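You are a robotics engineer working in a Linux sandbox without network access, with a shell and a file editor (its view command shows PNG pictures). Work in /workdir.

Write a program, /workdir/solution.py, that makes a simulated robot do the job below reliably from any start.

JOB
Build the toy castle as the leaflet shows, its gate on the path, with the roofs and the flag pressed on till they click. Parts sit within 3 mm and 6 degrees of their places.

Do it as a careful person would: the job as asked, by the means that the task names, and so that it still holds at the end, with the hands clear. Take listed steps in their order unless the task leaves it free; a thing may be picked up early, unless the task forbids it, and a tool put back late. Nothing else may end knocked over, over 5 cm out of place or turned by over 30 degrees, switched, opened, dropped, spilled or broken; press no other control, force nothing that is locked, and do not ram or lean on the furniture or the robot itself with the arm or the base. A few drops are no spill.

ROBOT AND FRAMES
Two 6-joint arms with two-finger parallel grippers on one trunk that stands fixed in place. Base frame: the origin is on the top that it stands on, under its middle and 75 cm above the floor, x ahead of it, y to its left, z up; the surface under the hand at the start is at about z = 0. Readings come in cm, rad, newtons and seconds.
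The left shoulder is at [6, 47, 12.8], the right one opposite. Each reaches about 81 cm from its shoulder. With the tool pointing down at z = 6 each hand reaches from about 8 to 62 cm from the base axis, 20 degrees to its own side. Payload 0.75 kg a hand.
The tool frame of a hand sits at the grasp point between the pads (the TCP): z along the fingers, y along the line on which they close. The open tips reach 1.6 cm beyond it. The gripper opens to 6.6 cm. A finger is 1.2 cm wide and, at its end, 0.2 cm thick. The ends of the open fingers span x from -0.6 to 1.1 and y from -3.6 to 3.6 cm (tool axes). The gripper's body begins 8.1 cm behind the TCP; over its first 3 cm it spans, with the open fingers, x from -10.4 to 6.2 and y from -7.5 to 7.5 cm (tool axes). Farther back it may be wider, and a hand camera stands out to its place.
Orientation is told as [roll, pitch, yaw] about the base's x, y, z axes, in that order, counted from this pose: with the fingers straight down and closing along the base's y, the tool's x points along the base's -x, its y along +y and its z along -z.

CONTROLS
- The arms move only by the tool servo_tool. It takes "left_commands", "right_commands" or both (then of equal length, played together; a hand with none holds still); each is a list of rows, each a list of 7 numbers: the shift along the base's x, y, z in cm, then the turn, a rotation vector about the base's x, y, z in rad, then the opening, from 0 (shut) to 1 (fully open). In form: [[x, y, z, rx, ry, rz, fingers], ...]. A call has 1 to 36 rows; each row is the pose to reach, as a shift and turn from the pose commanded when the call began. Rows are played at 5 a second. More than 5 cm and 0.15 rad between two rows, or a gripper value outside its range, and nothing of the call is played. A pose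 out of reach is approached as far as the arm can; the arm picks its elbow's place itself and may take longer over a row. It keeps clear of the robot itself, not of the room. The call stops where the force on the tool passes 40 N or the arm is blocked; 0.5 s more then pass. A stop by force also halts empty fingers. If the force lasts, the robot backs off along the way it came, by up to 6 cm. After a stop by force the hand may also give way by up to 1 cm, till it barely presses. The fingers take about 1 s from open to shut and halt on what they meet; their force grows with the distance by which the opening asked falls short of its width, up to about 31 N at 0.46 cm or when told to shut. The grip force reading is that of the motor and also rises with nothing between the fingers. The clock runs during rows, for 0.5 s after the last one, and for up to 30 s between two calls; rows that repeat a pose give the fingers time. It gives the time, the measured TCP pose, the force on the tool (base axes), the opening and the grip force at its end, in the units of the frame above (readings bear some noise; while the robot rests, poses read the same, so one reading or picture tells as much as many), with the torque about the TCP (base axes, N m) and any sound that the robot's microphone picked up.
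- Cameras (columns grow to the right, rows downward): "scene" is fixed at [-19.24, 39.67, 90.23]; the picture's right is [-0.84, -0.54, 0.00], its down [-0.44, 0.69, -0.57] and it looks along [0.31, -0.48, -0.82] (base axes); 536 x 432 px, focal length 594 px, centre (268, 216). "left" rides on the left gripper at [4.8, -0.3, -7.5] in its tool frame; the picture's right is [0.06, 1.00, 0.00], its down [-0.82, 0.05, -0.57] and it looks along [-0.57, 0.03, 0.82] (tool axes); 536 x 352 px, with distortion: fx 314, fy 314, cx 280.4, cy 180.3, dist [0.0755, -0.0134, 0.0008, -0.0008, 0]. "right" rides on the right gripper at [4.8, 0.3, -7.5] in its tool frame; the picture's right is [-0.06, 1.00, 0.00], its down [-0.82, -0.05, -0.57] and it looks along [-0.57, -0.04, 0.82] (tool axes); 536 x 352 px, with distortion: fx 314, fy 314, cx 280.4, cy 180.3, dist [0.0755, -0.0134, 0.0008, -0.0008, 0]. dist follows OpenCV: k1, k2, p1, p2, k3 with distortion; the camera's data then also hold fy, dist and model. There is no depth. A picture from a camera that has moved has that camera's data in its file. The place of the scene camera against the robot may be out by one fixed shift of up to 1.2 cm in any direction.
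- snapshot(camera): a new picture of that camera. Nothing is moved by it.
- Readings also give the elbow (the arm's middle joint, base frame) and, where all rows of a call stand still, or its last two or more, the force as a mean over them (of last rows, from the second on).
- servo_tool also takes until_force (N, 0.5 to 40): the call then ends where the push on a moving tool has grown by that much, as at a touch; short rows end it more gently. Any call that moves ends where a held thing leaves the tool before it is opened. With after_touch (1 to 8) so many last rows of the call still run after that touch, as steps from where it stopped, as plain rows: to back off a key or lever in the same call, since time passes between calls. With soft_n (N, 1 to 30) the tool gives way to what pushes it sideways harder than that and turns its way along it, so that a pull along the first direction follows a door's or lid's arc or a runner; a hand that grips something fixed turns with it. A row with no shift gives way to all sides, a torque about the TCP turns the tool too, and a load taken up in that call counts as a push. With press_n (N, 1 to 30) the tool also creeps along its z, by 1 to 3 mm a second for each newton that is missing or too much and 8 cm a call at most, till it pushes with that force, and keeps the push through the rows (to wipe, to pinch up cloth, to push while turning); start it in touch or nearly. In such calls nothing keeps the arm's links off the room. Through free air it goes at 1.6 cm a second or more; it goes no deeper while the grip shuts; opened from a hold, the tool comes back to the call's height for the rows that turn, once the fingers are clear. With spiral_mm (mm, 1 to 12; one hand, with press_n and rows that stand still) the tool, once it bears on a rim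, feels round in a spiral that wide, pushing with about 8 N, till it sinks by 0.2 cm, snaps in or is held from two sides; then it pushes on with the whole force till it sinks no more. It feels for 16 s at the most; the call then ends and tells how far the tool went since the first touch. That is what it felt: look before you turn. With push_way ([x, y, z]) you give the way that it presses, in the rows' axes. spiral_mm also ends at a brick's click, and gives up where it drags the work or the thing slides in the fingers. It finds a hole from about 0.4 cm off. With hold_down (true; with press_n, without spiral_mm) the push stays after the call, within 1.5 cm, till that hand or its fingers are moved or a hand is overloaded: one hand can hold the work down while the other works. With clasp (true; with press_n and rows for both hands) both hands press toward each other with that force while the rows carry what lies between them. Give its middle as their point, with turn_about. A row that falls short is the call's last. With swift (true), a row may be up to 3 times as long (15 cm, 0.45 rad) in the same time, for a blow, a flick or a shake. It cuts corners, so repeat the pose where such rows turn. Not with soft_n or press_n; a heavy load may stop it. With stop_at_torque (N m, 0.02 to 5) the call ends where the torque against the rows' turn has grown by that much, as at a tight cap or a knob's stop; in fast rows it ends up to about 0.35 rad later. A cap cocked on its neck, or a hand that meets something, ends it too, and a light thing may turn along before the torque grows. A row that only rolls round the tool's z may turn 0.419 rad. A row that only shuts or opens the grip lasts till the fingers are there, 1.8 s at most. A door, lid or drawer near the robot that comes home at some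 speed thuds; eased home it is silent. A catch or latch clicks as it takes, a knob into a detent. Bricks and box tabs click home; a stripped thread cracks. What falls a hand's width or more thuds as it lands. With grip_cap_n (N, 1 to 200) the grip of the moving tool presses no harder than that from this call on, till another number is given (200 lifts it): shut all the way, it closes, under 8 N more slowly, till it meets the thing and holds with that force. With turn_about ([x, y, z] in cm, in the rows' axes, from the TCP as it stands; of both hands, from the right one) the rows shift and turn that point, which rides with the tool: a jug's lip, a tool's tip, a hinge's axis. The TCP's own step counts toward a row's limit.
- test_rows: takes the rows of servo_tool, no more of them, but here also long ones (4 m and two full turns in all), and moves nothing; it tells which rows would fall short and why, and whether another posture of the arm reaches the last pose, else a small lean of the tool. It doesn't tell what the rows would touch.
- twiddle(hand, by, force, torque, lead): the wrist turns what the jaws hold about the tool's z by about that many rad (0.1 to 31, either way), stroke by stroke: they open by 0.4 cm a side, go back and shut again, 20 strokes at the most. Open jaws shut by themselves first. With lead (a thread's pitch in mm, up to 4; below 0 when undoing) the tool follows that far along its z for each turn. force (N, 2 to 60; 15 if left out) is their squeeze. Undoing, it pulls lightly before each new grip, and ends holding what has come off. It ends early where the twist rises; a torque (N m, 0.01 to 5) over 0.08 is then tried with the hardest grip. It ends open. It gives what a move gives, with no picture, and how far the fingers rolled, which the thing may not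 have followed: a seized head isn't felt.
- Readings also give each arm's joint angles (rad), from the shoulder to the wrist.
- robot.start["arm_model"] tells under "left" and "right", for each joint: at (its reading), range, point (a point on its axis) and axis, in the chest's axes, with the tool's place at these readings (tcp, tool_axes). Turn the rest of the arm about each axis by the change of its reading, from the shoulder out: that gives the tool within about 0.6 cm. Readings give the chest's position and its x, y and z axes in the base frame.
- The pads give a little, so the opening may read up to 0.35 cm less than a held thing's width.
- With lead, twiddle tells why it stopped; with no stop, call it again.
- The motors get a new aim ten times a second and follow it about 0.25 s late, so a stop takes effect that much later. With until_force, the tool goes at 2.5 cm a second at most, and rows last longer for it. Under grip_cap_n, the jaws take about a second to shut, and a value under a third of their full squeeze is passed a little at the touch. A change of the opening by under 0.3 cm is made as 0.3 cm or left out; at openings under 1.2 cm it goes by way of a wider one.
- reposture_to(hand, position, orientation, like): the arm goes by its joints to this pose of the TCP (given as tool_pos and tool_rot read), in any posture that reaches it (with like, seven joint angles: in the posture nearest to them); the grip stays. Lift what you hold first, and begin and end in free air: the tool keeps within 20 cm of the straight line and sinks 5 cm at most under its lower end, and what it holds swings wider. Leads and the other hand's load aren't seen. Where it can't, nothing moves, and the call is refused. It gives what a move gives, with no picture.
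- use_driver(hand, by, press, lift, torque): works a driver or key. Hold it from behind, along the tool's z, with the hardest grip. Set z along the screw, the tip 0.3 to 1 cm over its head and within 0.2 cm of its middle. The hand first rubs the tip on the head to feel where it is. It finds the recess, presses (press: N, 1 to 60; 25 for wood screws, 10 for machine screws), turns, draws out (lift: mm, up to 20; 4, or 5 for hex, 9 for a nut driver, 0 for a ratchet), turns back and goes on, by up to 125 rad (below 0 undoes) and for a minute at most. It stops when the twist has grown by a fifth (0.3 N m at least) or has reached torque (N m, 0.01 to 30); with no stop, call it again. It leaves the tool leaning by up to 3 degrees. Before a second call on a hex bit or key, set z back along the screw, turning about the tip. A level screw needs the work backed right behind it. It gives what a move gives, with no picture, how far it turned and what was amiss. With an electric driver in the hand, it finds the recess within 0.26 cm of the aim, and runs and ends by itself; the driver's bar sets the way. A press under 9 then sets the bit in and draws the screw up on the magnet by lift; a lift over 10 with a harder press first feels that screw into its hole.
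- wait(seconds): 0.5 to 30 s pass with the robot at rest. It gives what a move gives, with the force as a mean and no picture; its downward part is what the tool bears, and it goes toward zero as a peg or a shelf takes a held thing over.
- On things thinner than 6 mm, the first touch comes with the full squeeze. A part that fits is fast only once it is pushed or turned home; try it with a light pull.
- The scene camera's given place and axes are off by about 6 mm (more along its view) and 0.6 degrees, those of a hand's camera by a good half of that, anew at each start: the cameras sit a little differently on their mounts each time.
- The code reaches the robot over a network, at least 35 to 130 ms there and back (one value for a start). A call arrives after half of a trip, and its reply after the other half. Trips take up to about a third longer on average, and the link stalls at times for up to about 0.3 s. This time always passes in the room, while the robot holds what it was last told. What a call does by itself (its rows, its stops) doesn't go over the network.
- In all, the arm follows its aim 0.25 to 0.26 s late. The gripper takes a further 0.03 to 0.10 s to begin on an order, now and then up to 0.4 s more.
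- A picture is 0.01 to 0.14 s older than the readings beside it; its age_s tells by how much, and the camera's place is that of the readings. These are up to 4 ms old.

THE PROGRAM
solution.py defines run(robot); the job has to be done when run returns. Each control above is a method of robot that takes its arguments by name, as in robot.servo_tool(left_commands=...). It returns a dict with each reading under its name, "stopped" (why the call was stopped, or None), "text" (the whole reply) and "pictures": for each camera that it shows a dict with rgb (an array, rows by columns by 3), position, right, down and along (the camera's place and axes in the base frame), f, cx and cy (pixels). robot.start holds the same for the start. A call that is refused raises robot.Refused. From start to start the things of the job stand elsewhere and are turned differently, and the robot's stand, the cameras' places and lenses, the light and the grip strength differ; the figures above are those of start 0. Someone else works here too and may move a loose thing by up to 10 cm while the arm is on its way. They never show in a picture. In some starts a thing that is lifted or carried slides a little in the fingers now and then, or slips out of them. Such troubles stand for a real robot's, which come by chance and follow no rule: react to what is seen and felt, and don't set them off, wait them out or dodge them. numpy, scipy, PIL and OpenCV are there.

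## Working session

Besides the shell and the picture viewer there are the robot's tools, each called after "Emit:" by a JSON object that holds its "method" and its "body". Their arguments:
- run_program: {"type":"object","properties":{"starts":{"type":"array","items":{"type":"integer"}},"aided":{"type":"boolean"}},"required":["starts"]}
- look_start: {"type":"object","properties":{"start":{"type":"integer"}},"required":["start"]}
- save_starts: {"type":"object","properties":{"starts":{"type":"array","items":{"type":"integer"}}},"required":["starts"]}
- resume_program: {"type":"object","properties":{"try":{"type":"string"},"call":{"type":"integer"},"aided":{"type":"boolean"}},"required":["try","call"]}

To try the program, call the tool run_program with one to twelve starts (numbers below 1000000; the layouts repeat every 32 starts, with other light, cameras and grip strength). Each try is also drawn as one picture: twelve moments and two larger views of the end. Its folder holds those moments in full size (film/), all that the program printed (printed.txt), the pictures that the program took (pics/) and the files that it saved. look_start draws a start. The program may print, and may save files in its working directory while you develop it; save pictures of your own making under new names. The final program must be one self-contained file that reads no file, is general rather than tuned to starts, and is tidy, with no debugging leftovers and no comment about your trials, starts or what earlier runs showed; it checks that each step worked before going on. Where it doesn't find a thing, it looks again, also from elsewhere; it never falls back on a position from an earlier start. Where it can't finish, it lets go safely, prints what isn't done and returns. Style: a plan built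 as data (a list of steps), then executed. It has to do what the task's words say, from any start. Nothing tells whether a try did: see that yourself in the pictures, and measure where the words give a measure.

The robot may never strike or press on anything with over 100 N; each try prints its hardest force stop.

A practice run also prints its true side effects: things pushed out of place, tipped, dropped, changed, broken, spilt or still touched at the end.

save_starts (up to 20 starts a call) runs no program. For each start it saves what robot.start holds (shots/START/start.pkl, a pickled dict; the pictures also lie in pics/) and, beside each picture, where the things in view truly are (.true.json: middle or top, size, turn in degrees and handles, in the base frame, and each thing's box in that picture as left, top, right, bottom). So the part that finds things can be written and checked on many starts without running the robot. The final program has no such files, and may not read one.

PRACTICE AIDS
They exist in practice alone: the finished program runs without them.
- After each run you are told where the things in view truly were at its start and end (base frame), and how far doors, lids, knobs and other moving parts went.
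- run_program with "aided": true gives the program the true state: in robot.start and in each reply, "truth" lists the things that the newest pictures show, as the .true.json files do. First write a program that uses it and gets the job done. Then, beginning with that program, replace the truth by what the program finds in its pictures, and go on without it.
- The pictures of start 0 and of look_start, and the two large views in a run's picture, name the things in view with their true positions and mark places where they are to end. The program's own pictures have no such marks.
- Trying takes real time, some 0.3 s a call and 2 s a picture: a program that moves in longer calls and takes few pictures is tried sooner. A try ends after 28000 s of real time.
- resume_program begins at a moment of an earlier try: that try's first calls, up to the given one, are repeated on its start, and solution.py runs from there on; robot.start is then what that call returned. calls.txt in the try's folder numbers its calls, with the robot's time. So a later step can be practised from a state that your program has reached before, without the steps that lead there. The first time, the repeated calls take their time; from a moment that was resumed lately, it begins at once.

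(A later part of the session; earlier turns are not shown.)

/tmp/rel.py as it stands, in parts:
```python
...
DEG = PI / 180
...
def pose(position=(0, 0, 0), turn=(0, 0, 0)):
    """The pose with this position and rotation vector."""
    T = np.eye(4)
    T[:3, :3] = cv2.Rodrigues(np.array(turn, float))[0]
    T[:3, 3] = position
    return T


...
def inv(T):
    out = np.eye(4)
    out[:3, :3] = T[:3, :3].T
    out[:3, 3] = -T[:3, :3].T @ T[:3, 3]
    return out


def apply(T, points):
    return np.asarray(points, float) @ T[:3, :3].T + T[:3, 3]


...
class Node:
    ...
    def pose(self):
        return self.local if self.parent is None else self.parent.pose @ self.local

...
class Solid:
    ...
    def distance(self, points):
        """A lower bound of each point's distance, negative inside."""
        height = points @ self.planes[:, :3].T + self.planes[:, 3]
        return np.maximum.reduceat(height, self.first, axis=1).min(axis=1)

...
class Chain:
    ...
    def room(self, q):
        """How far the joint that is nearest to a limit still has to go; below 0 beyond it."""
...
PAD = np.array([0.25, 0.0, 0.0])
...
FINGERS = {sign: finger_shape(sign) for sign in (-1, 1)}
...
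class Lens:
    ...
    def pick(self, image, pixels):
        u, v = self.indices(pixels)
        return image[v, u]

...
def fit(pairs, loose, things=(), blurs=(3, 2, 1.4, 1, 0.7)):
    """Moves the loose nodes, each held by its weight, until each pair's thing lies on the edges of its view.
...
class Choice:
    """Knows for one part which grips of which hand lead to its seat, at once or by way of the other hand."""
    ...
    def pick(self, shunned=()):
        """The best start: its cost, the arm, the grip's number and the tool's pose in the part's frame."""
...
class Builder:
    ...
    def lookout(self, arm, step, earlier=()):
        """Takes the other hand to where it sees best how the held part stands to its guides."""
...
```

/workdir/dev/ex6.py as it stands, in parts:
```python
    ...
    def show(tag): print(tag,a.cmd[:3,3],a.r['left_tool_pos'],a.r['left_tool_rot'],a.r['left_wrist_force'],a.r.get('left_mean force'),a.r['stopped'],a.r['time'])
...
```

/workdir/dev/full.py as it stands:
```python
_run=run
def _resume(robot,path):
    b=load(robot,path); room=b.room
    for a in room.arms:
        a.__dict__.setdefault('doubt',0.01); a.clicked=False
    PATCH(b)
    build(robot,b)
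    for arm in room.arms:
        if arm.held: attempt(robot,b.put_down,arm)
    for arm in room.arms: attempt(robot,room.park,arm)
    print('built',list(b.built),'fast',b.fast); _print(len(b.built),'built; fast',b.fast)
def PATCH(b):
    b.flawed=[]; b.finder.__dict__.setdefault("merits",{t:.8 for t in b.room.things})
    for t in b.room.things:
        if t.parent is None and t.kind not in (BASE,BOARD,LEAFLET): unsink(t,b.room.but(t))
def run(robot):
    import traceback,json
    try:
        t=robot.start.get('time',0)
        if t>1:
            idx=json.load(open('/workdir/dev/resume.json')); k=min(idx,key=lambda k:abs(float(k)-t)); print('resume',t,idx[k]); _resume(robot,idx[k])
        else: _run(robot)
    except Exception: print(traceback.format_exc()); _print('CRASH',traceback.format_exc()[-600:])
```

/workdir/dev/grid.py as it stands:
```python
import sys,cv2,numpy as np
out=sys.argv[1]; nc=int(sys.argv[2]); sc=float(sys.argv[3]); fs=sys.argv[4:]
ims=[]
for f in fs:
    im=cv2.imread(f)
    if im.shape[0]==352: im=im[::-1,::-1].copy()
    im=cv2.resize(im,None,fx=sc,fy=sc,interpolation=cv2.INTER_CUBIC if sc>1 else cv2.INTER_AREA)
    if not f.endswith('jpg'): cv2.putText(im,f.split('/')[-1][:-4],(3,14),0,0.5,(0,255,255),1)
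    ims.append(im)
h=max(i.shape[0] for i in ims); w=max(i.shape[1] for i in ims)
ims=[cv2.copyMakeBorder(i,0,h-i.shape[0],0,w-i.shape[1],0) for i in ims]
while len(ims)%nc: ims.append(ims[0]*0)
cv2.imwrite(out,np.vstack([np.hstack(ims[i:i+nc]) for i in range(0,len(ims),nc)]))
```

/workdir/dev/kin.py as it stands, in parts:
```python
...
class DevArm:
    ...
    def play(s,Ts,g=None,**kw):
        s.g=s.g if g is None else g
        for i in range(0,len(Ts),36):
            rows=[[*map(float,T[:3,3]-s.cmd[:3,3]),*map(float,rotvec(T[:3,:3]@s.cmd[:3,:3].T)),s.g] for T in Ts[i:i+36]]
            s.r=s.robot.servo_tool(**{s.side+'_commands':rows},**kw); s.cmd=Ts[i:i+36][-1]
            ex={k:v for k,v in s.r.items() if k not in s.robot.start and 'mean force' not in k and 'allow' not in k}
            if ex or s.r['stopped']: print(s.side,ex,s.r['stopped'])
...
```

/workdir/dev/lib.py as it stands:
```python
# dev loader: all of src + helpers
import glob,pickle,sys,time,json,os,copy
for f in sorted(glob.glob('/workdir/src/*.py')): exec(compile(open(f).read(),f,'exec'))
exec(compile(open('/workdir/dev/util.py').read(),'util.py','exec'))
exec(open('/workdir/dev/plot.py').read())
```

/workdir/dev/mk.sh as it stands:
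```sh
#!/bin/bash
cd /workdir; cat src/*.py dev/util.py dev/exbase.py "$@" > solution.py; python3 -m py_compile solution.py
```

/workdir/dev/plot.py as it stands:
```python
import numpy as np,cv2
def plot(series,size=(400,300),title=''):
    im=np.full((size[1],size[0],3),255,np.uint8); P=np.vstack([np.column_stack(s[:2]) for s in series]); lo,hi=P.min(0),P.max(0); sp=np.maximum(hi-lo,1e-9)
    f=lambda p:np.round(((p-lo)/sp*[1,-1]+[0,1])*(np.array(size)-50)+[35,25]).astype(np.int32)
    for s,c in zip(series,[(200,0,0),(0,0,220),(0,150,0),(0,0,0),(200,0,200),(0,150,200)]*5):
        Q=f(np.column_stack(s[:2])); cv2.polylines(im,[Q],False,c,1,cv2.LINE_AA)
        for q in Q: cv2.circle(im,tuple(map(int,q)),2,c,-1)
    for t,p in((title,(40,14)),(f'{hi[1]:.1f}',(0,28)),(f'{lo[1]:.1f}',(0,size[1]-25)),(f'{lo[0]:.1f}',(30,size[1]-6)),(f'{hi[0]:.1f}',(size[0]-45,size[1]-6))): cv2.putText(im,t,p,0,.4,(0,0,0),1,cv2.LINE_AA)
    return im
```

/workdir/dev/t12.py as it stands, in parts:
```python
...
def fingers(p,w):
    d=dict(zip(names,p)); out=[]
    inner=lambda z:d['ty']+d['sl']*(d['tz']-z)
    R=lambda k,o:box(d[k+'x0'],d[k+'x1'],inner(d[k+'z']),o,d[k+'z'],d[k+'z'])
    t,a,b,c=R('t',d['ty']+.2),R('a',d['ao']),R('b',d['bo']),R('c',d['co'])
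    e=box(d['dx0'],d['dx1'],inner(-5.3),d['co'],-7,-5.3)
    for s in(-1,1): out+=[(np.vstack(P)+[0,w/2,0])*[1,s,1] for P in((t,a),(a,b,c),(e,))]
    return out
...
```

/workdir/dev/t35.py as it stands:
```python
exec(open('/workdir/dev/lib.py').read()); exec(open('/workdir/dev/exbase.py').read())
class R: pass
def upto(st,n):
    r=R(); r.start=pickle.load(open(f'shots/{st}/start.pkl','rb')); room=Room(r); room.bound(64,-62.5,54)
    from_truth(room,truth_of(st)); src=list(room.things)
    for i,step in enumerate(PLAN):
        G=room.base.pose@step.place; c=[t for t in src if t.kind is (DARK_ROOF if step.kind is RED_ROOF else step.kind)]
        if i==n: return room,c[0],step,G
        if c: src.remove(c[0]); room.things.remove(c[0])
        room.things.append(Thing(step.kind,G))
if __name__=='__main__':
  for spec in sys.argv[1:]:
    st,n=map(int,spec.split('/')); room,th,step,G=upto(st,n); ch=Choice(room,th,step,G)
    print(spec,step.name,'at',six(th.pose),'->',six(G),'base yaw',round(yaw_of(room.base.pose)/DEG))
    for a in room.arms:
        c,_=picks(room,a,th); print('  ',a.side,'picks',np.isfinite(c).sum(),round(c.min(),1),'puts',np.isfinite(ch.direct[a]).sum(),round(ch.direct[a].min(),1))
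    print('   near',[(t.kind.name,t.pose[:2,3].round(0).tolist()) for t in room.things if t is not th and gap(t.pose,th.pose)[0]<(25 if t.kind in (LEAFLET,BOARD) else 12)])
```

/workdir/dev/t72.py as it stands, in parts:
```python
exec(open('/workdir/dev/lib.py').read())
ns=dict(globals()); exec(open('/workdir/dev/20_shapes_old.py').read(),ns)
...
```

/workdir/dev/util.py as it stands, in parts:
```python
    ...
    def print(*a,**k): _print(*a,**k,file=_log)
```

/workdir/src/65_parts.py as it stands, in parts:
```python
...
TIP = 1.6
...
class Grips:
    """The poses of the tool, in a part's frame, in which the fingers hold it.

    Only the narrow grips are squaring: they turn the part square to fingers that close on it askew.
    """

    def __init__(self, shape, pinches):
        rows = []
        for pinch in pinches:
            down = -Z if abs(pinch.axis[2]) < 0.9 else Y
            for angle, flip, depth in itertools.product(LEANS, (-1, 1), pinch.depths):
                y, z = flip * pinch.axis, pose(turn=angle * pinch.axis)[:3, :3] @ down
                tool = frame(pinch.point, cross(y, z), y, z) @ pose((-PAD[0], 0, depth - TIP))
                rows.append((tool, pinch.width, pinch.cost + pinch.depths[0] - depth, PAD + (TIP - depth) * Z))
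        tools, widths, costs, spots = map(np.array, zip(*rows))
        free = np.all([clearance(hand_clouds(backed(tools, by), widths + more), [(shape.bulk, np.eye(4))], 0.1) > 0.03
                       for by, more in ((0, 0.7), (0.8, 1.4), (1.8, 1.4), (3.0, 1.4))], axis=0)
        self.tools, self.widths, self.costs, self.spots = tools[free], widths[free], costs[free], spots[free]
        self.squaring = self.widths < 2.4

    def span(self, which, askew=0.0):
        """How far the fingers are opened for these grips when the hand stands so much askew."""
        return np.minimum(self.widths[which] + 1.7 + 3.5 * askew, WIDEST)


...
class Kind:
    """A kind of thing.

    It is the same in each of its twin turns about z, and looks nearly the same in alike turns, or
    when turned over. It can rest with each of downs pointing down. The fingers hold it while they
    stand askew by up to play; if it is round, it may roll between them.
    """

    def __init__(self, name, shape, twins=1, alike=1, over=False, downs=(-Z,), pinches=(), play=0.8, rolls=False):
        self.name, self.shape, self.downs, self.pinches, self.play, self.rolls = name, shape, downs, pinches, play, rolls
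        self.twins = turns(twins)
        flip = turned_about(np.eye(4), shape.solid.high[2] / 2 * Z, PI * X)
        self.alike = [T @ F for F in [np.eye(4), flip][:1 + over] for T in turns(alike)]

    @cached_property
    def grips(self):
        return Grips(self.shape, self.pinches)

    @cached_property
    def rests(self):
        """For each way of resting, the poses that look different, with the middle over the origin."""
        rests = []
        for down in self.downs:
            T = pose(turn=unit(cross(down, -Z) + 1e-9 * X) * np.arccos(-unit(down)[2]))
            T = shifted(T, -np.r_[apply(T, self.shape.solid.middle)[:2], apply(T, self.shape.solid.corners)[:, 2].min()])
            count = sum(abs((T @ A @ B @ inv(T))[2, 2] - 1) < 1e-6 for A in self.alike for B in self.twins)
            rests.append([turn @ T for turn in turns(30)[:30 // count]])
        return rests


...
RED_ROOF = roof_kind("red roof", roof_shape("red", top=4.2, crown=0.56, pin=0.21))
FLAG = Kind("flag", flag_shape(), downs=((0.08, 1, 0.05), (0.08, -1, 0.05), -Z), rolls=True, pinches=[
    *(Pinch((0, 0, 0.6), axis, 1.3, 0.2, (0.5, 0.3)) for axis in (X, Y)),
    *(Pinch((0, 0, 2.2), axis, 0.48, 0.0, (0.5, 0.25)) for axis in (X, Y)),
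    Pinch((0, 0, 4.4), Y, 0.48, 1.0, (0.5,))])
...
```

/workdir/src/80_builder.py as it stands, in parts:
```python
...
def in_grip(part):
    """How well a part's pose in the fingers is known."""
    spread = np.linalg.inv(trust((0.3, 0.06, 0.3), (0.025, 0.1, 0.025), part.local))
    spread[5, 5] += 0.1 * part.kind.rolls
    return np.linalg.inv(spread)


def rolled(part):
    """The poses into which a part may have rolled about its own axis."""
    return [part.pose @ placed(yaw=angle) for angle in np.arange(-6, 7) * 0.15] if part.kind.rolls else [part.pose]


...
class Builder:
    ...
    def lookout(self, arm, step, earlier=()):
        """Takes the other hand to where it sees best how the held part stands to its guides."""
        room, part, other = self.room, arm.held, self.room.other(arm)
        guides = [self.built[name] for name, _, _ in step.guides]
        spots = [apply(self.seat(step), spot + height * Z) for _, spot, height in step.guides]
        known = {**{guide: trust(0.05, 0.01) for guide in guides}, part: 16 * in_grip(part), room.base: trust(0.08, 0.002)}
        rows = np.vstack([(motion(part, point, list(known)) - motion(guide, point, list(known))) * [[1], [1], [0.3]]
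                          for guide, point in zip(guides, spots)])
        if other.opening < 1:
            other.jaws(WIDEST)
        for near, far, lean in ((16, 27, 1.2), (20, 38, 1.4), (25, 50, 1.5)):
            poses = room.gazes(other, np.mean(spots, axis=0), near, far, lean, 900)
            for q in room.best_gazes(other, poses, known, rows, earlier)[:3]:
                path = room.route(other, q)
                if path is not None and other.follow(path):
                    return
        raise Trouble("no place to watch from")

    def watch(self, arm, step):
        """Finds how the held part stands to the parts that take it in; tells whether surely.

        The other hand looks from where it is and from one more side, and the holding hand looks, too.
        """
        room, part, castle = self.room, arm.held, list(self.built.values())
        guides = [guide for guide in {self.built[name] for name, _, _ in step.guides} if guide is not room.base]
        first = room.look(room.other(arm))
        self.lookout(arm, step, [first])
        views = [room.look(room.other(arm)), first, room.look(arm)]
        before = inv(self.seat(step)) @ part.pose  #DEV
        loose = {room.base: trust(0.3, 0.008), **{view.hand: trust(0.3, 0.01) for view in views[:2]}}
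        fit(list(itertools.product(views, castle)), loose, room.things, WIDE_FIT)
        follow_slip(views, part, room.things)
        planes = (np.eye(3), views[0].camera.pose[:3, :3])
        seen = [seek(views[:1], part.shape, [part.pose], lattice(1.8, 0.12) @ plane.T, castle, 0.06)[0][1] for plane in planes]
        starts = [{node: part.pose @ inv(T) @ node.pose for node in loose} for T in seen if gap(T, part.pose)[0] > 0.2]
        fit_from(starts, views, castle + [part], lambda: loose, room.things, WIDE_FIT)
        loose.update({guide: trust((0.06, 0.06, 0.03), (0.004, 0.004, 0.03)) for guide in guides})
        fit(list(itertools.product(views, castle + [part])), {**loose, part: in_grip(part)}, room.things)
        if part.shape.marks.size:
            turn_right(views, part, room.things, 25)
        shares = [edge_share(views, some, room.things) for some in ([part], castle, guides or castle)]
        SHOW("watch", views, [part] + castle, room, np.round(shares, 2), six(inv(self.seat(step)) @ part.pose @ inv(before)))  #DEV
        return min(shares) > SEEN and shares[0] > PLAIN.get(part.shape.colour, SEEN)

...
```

```bash
cd /workdir && ls runs/041_start234/im12[7-9].jpg runs/041_start234/im13*.jpg; rm -f view/a.png; python3 dev/grid.py view/a.png 3 1 runs/041_start234/im129.jpg runs/041_start234/im130.jpg runs/041_start234/im131.jpg; cat dev/util.py | head -70; tail -60 runs/041_start234/log.txt | head -48 | cut -c1-120
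```

```text
runs/041_start234/im127.jpg
runs/041_start234/im128.jpg
runs/041_start234/im129.jpg
runs/041_start234/im130.jpg
runs/041_start234/im131.jpg
import pickle,time,sys,os,copy
np.set_printoptions(precision=3,suppress=True,linewidth=200)
def draw(view,things,S=3,crop=None,size=400,allthings=None,pad=8,gamma=1):
    im=cv2.resize(view.rgb,None,fx=S,fy=S,interpolation=cv2.INTER_CUBIC)[:,:,::-1].copy(); U=[]
    if gamma!=1: im=((im/255.)**gamma*255).astype(np.uint8)
    for th in things:
        w=view.visible(th.shape,th.pose,solids_of(allthings or things,th))
        if len(w)<1: continue
        p,uv,n,ol=view.edges(th.shape,th.pose,w); d,st=view.nearest_edge(uv,n,ol,th.shape.colour,.7)
        if crop is not None and th in crop: U.append(uv)
        for u,dd,o in zip(uv,d,st):
            cv2.circle(im,tuple(np.round(((u+.5)*S-.5)*8).astype(int)),9,(255,255,0) if o>.08 and abs(dd)<1 else (255,0,255),-1,cv2.LINE_AA,3)
    if U:
        U=np.vstack(U); c=(U.min(0)+U.max(0))/2*S; r=(np.ptp(U,axis=0).max()/2+pad)*S
        im=cv2.warpAffine(im,np.array([[size/2/r,0,size/2-c[0]*size/2/r],[0,size/2/r,size/2-c[1]*size/2/r]]),(size,size),flags=cv2.INTER_AREA)
    elif crop is not None: im=np.zeros((size,size,3),np.uint8)
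    else: im=cv2.resize(im,None,fx=size/im.shape[1],fy=size/im.shape[1],interpolation=cv2.INTER_AREA)
    return im[::-1,::-1].copy()
def montage(ims,nc,out='/workdir/view/a.png'):
    ims=list(ims)
    while len(ims)%nc: ims.append(ims[0]*0)
    cv2.imwrite(out,np.vstack([np.hstack(ims[i:i+nc]) for i in range(0,len(ims),nc)]))
def truth_pose(t):
    c=t['centre']; T=placed(c[0],c[1],t['foot_top_z'][0],t['yaw']*DEG)
    if t['name']=='castle base': T=T@placed(0,-1.85)
    return T
def six(T): return np.r_[T[:3,3],rotvec(T)/DEG].round(2)

if 'run_path' in __name__:
    _log=open('log.txt','w',buffering=1); _print=print
    def print(*a,**k): _print(*a,**k,file=_log)
   gripped 1.21 1.3 [ 0.01 -0.13 -0.18 -0.23 -0.06  0.44] 32.9
  handover 4.9 [  0.6    0.     3.15 166.3    0.   -68.88] [  25.32   15.17   19.1   -74.53  -72.6  -116.45]
   [127] t1239 spot 0.74 0.78 [ 0.02  0.26 -0.03  0.13  0.74  3.41]
   [128] t1243 spot 0.88 0.86 [-0.02 -0.06  0.01 -0.06 -0.79 -3.98]
       -0.6  19.0 z  17.3 b 0.0 P  0.4/ 0.4 [25. 36. -4.]
        1.6  14.5 z  13.8 b 0.0 P  0.5/ 0.5 [ 2. 15.  3.]
        0.0  10.6 z  11.0 b 0.5 P  0.9/ 0.9 [0. 2. 2.]
       -0.2   7.0 z  10.8 b 3.2 P  3.4/ 3.4 [-8. -9.  2.]
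       -1.0   4.5 z   5.9 b 3.9 P  3.0/ 3.4 [-3. -5. -5.]
       -0.1   3.7 z   4.0 b 3.6 P  4.1/ 4.1 [-3. -7. -9.]
        0.3   3.2 z   2.1 b 3.7 P  3.8/ 4.1 [-1. -2. -6.]
        0.7   1.9 z   1.7 b 4.2 P  4.7/ 4.7 [-3. -2. -2.]
        0.4   0.6 z   0.5 b 4.2 P  3.6/ 4.7 [-2. -2. -2.]
       -0.5  -1.3 z   0.0 b 4.3 P  3.7/ 4.7 [-3. -3. -4.]
       -1.1  -1.0 z   2.1 b 0.0 P  4.1/ 4.7 [-3.  0. -3.]
       -0.1  -0.4 z   1.5 b 0.0 P  3.4/ 4.7 [-2. -1. -3.]
        0.1  -0.4 z   1.2 b 0.6 P  3.2/ 4.7 [-2. -0. -2.]
        0.2   0.4 z   0.0 b 0.4 P  4.9/ 4.9 [-2. -0. -3.]
   gripped 0.32 0.48 [-0.04  0.   -0.02 -0.    0.19  0.14] 33.0
  put 1.2 0.0
   [129] t1281 watch [0.73 0.8  0.75] [ 0.14 -0.24 -0.22 -0.09 -0.31 -6.27]
       -0.4   0.7 z   2.4 b 0.6 P -0.2/ 0.0 [8. 3. 2.]
       -0.8   0.1 z   2.8 b 2.5 P -0.1/ 0.0 [5. 2. 1.]
       -0.0  -0.7 z   3.6 b 6.0 P  0.8/ 0.0 [-0. -1.  2.]
       -0.7  -0.6 z  -0.3 b 6.6 P  1.1/ 1.1 [-1. -2.  0.]
       -1.2   0.1 z   6.7 b 0.0 P  0.3/ 1.1 [ 1.  1. -1.]
       -1.1   0.1 z   6.8 b 0.4 P -1.5/ 1.1 [ 1. -0. -3.]
       -1.1   0.2 z   6.9 b 0.7 P -0.9/ 1.1 [ 1. -0. -2.]
        0.1   0.5 z   7.2 b 2.4 P -0.4/ 1.1 [-1.  0. -3.]
        0.6   0.0 z   8.0 b 5.0 P -0.0/ 1.1 [-5. -2. -3.]
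        1.1  -0.5 z   7.7 b 7.1 P  1.6/ 1.1 [-9. -4. -2.]
        0.6  -0.1 z   5.1 b 6.9 P  0.7/ 1.1 [-8. -4. -2.]
        1.0   0.2 z   2.2 b 6.5 P  1.5/ 1.5 [-9. -4. -1.]
        1.0   0.6 z   0.3 b 7.0 P  1.3/ 1.5 [-10.  -4.  -0.]
        0.6   0.5 z   0.2 b 7.1 P  1.3/ 1.5 [-9. -4. -1.]
        0.1   0.1 z   0.3 b 7.4 P  1.3/ 1.5 [-10.  -5.  -1.]
        0.0   0.4 z   1.5 b 1.0 P -1.0/ 1.5 [-10.  -3.   1.]
       -0.8   0.1 z   1.4 b 2.6 P -0.1/ 1.5 [-9. -4.  1.]
       -0.8   0.0 z   1.5 b 5.4 P  0.9/ 1.5 [-10.  -4.   1.]
       -0.5  -1.5 z   2.3 b10.5 P  4.3/ 1.5 [-19.  -8.  -2.]
       -1.0  -0.2 z  -0.8 b11.0 P  4.0/ 4.0 [-11.  -6.  -3.]
       -0.3   1.3 z  16.1 b 1.0 P -0.9/ 4.0 [ 2. -0.  6.]
        0.0   0.8 z  15.9 b 3.0 P  1.6/ 4.0 [2. 0. 6.]
        1.0  -0.1 z  15.9 b 5.7 P  4.5/ 4.0 [-2. -2.  8.]
   reply left 1305.5 {'heard': 'snap'}
        1.2  -0.9 z  15.3 b 8.3 P  5.9/ 4.0 [-7. -4.  9.]
   sunk 0.03 True
SAVED 12 t 1309.4 cpu 136 things 14
```

View /workdir/view/a.png

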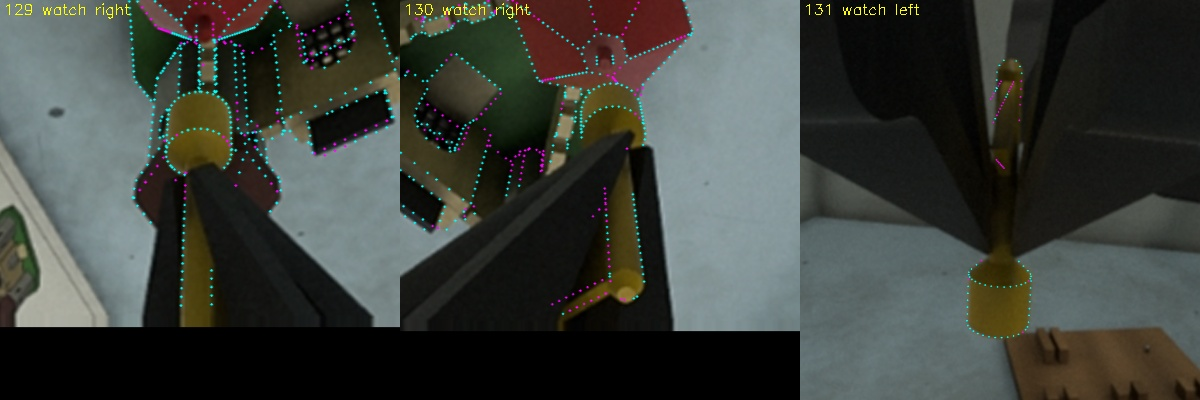

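```bash
cd /workdir && cat > dev/t73.py <<'EOF'
exec(open('/workdir/dev/lib.py').read())
import re
for f in sorted(glob.glob('runs/0[3-9]*_start*/log.txt')):
    L=open(f).read()
    if 'seated flag' not in L or '===== flag pick' not in L: continue
    t=L[L.rindex('===== flag pick'):]
    g=re.findall(r'(?:flag pick \w+ [\d.]+|handover [\d.]+) \[([^\]]*)\]',t)[-1]; v=np.array(g.split(),float); T=pose(v[:3],v[3:]*DEG)
    tip=apply(inv(T),(2.98,0,4.07)); d=FINGERS[1].distance(np.array([[tip[0],0.6,tip[2]]]))[0]
    w=[float(x.split()[-1]) for x in re.findall(r'watch \[[^\]]*\] \[([^\]]*)\]',t)]
    s=[float(x.split()[-1]) for x in re.findall(r'seated flag [\d.]+ [\d.]+ \[([^\]]*)\]',t)]
    print(f[5:17],tip.round(1),round(d,1),'watch',w,'seated',s)
EOF
python3 dev/t73.py | cut -c1-130
```

```text
031_start169 [-1.4  0.  -2. ] 0.2 watch [-0.45] seated [0.66]
031_start173 [-2.7  0.  -0.5] 1.9 watch [1.07] seated [-0.25]
031_start175 [-2.5  0.   2.2] 2.3 watch [-0.91] seated [-1.07]
031_start177 [1.7 3.  0.2] 0.6 watch [6.5, 0.11] seated [-0.41]
031_start182 [ 2.1 -3.   0.9] 1.1 watch [-0.38] seated [0.21]
031_start183 [3.6 0.  0.3] 2.4 watch [1.17] seated [-0.09]
031_start184 [ 3.2 -0.   0.6] 2.1 watch [-8.8, 0.62] seated [1.09]
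031_start185 [ 0.4  0.  -2.4] -0.0 watch [0.14] seated [-0.0]
031_start186 [-2.5  0.   2.2] 2.3 watch [-0.88] seated [-0.52]
031_start190 [-2.1  0.  -1.5] 1.0 watch [-0.56] seated [-0.35]
034_start187 [-2.1  0.  -0.8] 1.2 watch [0.04] seated [0.64]
034_start189 [-1.4  0.  -2. ] 0.2 watch [-7.09, 1.16, -0.08] seated [0.18]
034_start191 [-1.2 -3.   0.2] 0.6 watch [3.02] seated [0.41]
034_start214 [ 3.2  0.  -2.4] 1.3 watch [-0.68] seated [0.75]
034_start79/ [-2.5  0.   2.2] 2.3 watch [-0.33] seated [1.1]
034_start81/ [1.7 3.  0.2] 0.6 watch [6.05, 0.38] seated [-0.48]
036_start4/l [ 3.2  0.  -0.5] 1.9 watch [0.65] seated [0.27]
037_start192 [-0.5  0.  -2.3] -0.1 watch [-0.4] seated [-1.62]
037_start193 [-1.2 -3.   0.2] 0.6 watch [1.09] seated [0.3]
037_start194 [1.7 3.  0.2] 0.6 watch [3.08] seated [2.9]
037_start195 [ 3.  -2.9 -0.9] 1.6 watch [-15.74, 0.17] seated [3.75]
037_start197 [2.9 3.5 0.2] 1.7 watch [-3.05] seated [-0.61]
037_start199 [ 3.2  0.  -0.5] 1.9 watch [0.04] seated [0.72]
038_start188 [-2.7  0.  -0.5] 1.9 watch [-0.01, -0.75] seated [-0.56]
040_start198 [2.7 0.  2.9] 2.1 watch [0.62] seated [-0.58]
041_start224 [-0.5  0.  -2.3] -0.1 watch [1.57] seated [0.17]
041_start225 [1.7 3.  0.2] 0.6 watch [5.48, -0.05] seated [0.39]
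041_start226 [ 2.2 -2.9  1.3] 1.3 watch [8.12, -0.08] seated [3.21]
041_start227 [ 3.  -2.9 -0.9] 1.6 watch [-11.67, 0.12] seated [1.92]
041_start228 [ 3.6 -3.   0.4] 2.4 watch [8.96, 0.42] seated [-0.44]
041_start229 [-2.1  0.  -0.8] 1.2 watch [0.12] seated [-0.54]
041_start230 [2.7 0.  2.9] 2.1 watch [0.39] seated [0.63]
041_start231 [-2.7  0.  -0.5] 1.9 watch [-0.03] seated [0.0, 0.44]
041_start232 [-2.1  0.  -1.2] 1.1 watch [-0.89] seated [0.41]
041_start233 [-1.2 -3.   0.2] 0.6 watch [2.31] seated [1.42]
041_start234 [ 1.  -0.  -2.3] -0.1 watch [-6.27] seated [4.85]
041_start235 [-2.7  0.   0.7] 2.1 watch [0.25] seated [-0.11]
```

```bash
cd /workdir && python3 - <<'EOF'
p='src/80_builder.py'; s=open(p).read()
s=s.replace('''                          for guide, point in zip(guides, spots)])
''','''                          for guide, point in zip(guides, spots)])
        rows = np.vstack([rows, part.kind.rolls * np.eye(rows.shape[1])[6 * list(known).index(part) + 5]])
''')
s=s.replace('''        """Takes the other hand to where it sees best how the held part stands to its guides."""''','''        """Takes the other hand to where it sees best how the held part stands to its guides, and how it has rolled."""''')
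s=s.replace('''        fit(list(itertools.product(views, castle + [part])), {**loose, part: in_grip(part)}, room.things)
''','''        weight = fit(list(itertools.product(views, castle + [part])), {**loose, part: in_grip(part)}, room.things)
        if part.kind.rolls: print("   roll sigma", np.sqrt(np.linalg.inv(weight)[-1, -1]) / DEG)  #DEV
''')
open(p,'w').write(s)
p='src/65_parts.py'; s=open(p).read()
s=s.replace('''    Only the narrow grips are squaring: they turn the part square to fingers that close on it askew.
    """

    def __init__(self, shape, pinches):''','''    Only the narrow grips are squaring: they turn the part square to fingers that close on it askew.
    A grip costs more if it hides a telltale spot of the part between the fingers.
    """

    def __init__(self, shape, pinches, telltales):''')
s=s.replace('''                rows.append((tool, pinch.width, pinch.cost + pinch.depths[0] - depth, PAD + (TIP - depth) * Z))
''','''                hidden = sum(FINGERS[1].distance(apply(inv(tool), [spot]) + 0.6 * Y)[0] < 0.7 for spot in telltales)
                rows.append((tool, pinch.width, pinch.cost + pinch.depths[0] - depth + 4 * hidden, PAD + (TIP - depth) * Z))
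''')
s=s.replace('''stand askew by up to play; if it is round, it may roll between them.
    """

    def __init__(self, name, shape, twins=1, alike=1, over=False, downs=(-Z,), pinches=(), play=0.8, rolls=False):
        self.name, self.shape, self.downs, self.pinches, self.play, self.rolls = name, shape, downs, pinches, play, rolls
''','''stand askew by up to play. If it is round it may roll between them, which only its telltale spots show.
    """

    def __init__(self, name, shape, twins=1, alike=1, over=False, downs=(-Z,), pinches=(), play=0.8, telltales=()):
        self.name, self.shape, self.downs, self.pinches, self.play = name, shape, downs, pinches, play
        self.telltales, self.rolls = telltales, bool(telltales)
''')
s=s.replace("return Grips(self.shape, self.pinches)","return Grips(self.shape, self.pinches, self.telltales)")
s=s.replace("rolls=True, pinches=[","telltales=[(3.0, 0, 4.1)], pinches=[")
open(p,'w').write(s)
EOF
cat > dev/t74.py <<'EOF'
exec(open('/workdir/dev/t35.py').read().split("if __name__")[0])
G=FLAG.grips; print(len(G.costs),(G.costs>3.9).sum())
for st in range(32):
    try: room,th,step,S=upto(st,10)
    except IndexError: continue
    ch=Choice(room,th,step,S); a=ch.pick()[0]
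    keep=G.costs; G.costs=np.where(keep>3.9,keep-4,keep); b=Choice(room,th,step,S).pick()[0]; G.costs=keep
    print(st,round(a,1),round(b,1),end='; ',flush=True)
EOF
python3 dev/t74.py; cat dev/exbase.py | head -60
```

```text
428 56
0 inf inf; 1 4.5 4.5; 2 5.7 5.7; 3 3.8 3.8; 4 4.4 4.4; 5 6.2 6.2; 6 5.4 5.4; 7 8.5 8.5; 8 5.4 5.4; 9 5.8 5.8; 10 6.1 6.1; 11 5.7 5.7; 12 7.1 7.1; 13 5.3 5.3; 14 5.2 5.2; 15 inf inf; 16 4.5 4.5; 17 4.7 4.7; 18 3.8 3.8; 19 inf inf; 20 4.2 4.2; 21 6.1 5.8; 22 4.3 4.3; 23 5.7 5.7; 24 5.9 5.9; 25 8.5 8.0; 26 inf inf; 27 6.1 6.1; 28 inf inf; 29 9.0 8.5; 30 13.1 13.1; 31 7.5 7.5; NM={'castle base':BASE,'short tower':SHORT_TOWER,'tall tower':TALL_TOWER,'castle wall':WALL,'gate wall':GATE,'portcullis':PORTCULLIS,'tower roof':DARK_ROOF,'slotted board':BOARD,'toy flag':FLAG,'leaflet':LEAFLET}
def from_truth(room,truth):
    for t in truth:
        if t['name'] not in NM: continue
        T=truth_pose(t); k=NM[t['name']]
        if k in(FLAG,GATE) and t['tilt']>60:
            T=placed(*t['centre'],t['yaw']*DEG)@pose(turn=(PI/2,0,0))@pose(-k.shape.solid.middle); T[2,3]=.64 if k is FLAG else .8
        room.things.append(Thing(k,T))
    room.base=[t for t in room.things if t.kind is BASE][0]
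def truth_of(st):
    import glob,json; out=[]
    for f in glob.glob(f'/workdir/shots/{st}/pics/*.true.json'):
        for t in json.load(open(f))['things']:
            if not any(t['name']==u['name'] and t['centre']==u['centre'] for u in out): out.append(t)
    return out
def _mod():
    import types; m=types.ModuleType('<run_path>'); m.__dict__.update(globals()); sys.modules['<run_path>']=m
KEYS={'arm_model','head pan, tilt','stopped','text','time','chest position','chest axes','pictures','truth','stops so far'}|{s+k for s in('left','right') for k in('_tool_pos','_tool_rot','_wrist_force','_moment','_width','_grasp_force','_joint angles','_elbow')}
def extra(r): return {k:v for k,v in r.items() if k not in KEYS and k!='stops so far' and 'mean force' not in k and 'allow' not in k and v is not None} or ''
def TRACE(a,T,point,behind):
    off=apply(a.hand.pose,point)-apply(T,point); print(f'      {off[0]*10:5.1f} {off[1]*10:5.1f} z{off[2]*10:6.1f} b{behind*10:4.1f} P{a.push():5.1f}/{a.free_push or 0:4.1f}',(rotvec(a.hand.pose[:3,:3]@T[:3,:3].T)*1000).round(0))
IMS=[]
def SHOW(tag,views,things,room,*more):
    print(f'   [{len(IMS)}] t{max(a.reply["time"] for a in room.arms):.0f}',tag,*more)
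    for v in views:
        im=draw(v,things,3,things[:1],400,room.things,40 if tag=='watch' else 15); cv2.putText(im,f'{len(IMS)} {tag} {v.arm.side}',(3,14),0,.5,(0,255,255),1)
        cv2.imwrite(f'im{len(IMS):03d}.jpg',im); IMS.append(0)
def NOTE(F,point,f):
    t=f.thing; print(f'  note {point[:2].round(0)} {f.merit:.2f} lead {f.lead:.0f}',t and t.kind.name,t and six(t.pose),'views',len(F.views))
KN={k.name:k for k in list(NM.values())+[RED_ROOF]}
class P(pickle.Pickler):
    def persistent_id(self,o):
        if isinstance(o,Kind): return ('k',o.name)
        if isinstance(o,Shape): return ('s',[k.name for k in KN.values() if k.shape is o][0])
        if o is self.robot: return ('r',0)
class U(pickle.Unpickler):
    def persistent_load(self,p): return KN[p[1]] if p[0]=='k' else KN[p[1]].shape if p[0]=='s' else self.robot
    def find_class(self,m,n): return globals()[n] if m in('<run_path>','__main__') else super().find_class(m,n)
def save(b,name,robot=None):
    _mod(); p=P(open(name,'wb')); p.robot=robot or b.room.robot; p.dump(b)
View.__getstate__=lambda s:{k:v for k,v in s.__dict__.items() if k in('arm','hand','valid','screens','lens','camera','q','rgb','truth','tag','time')}
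View.__setstate__=lambda s,d:s.__dict__.update(d,tints={})
def load(robot,name):
    u=U(open(name,'rb')); u.robot=robot; return u.load()

NKEEP=[0]
def KEEP(b):
    room=b.room; print('SAVED',NKEEP[0],'t',max(a.reply['time'] for a in room.arms),'cpu',round(time.process_time()),'things',len(room.things))
    keep=b.finder.views; b.finder.views=[]; save(b,f's{NKEEP[0]}.pkl'); b.finder.views=keep; NKEEP[0]+=1
def PRESS(a,T,point):
    off=apply(a.hand.pose,point)-apply(T,point); R=a.chain.tool(a.q)[:3,:3]
    w=np.r_[R.T@a.reply[a.side+'_wrist_force'],100*R.T@np.array(a.reply[a.side+'_moment'])]
    print(f'    p {off[0]*10:5.1f} {off[1]*10:5.1f} z{off[2]*10:5.1f} P{a.push():5.1f} w{a.width}',np.round(a.reply[a.side+'_wrist_force']),(rotvec(a.hand.pose[:3,:3]@T[:3,:3].T)*1000).round(0))
```

```bash
cd /workdir && dev/mk.sh dev/full.py
```

```text
(no output)
```

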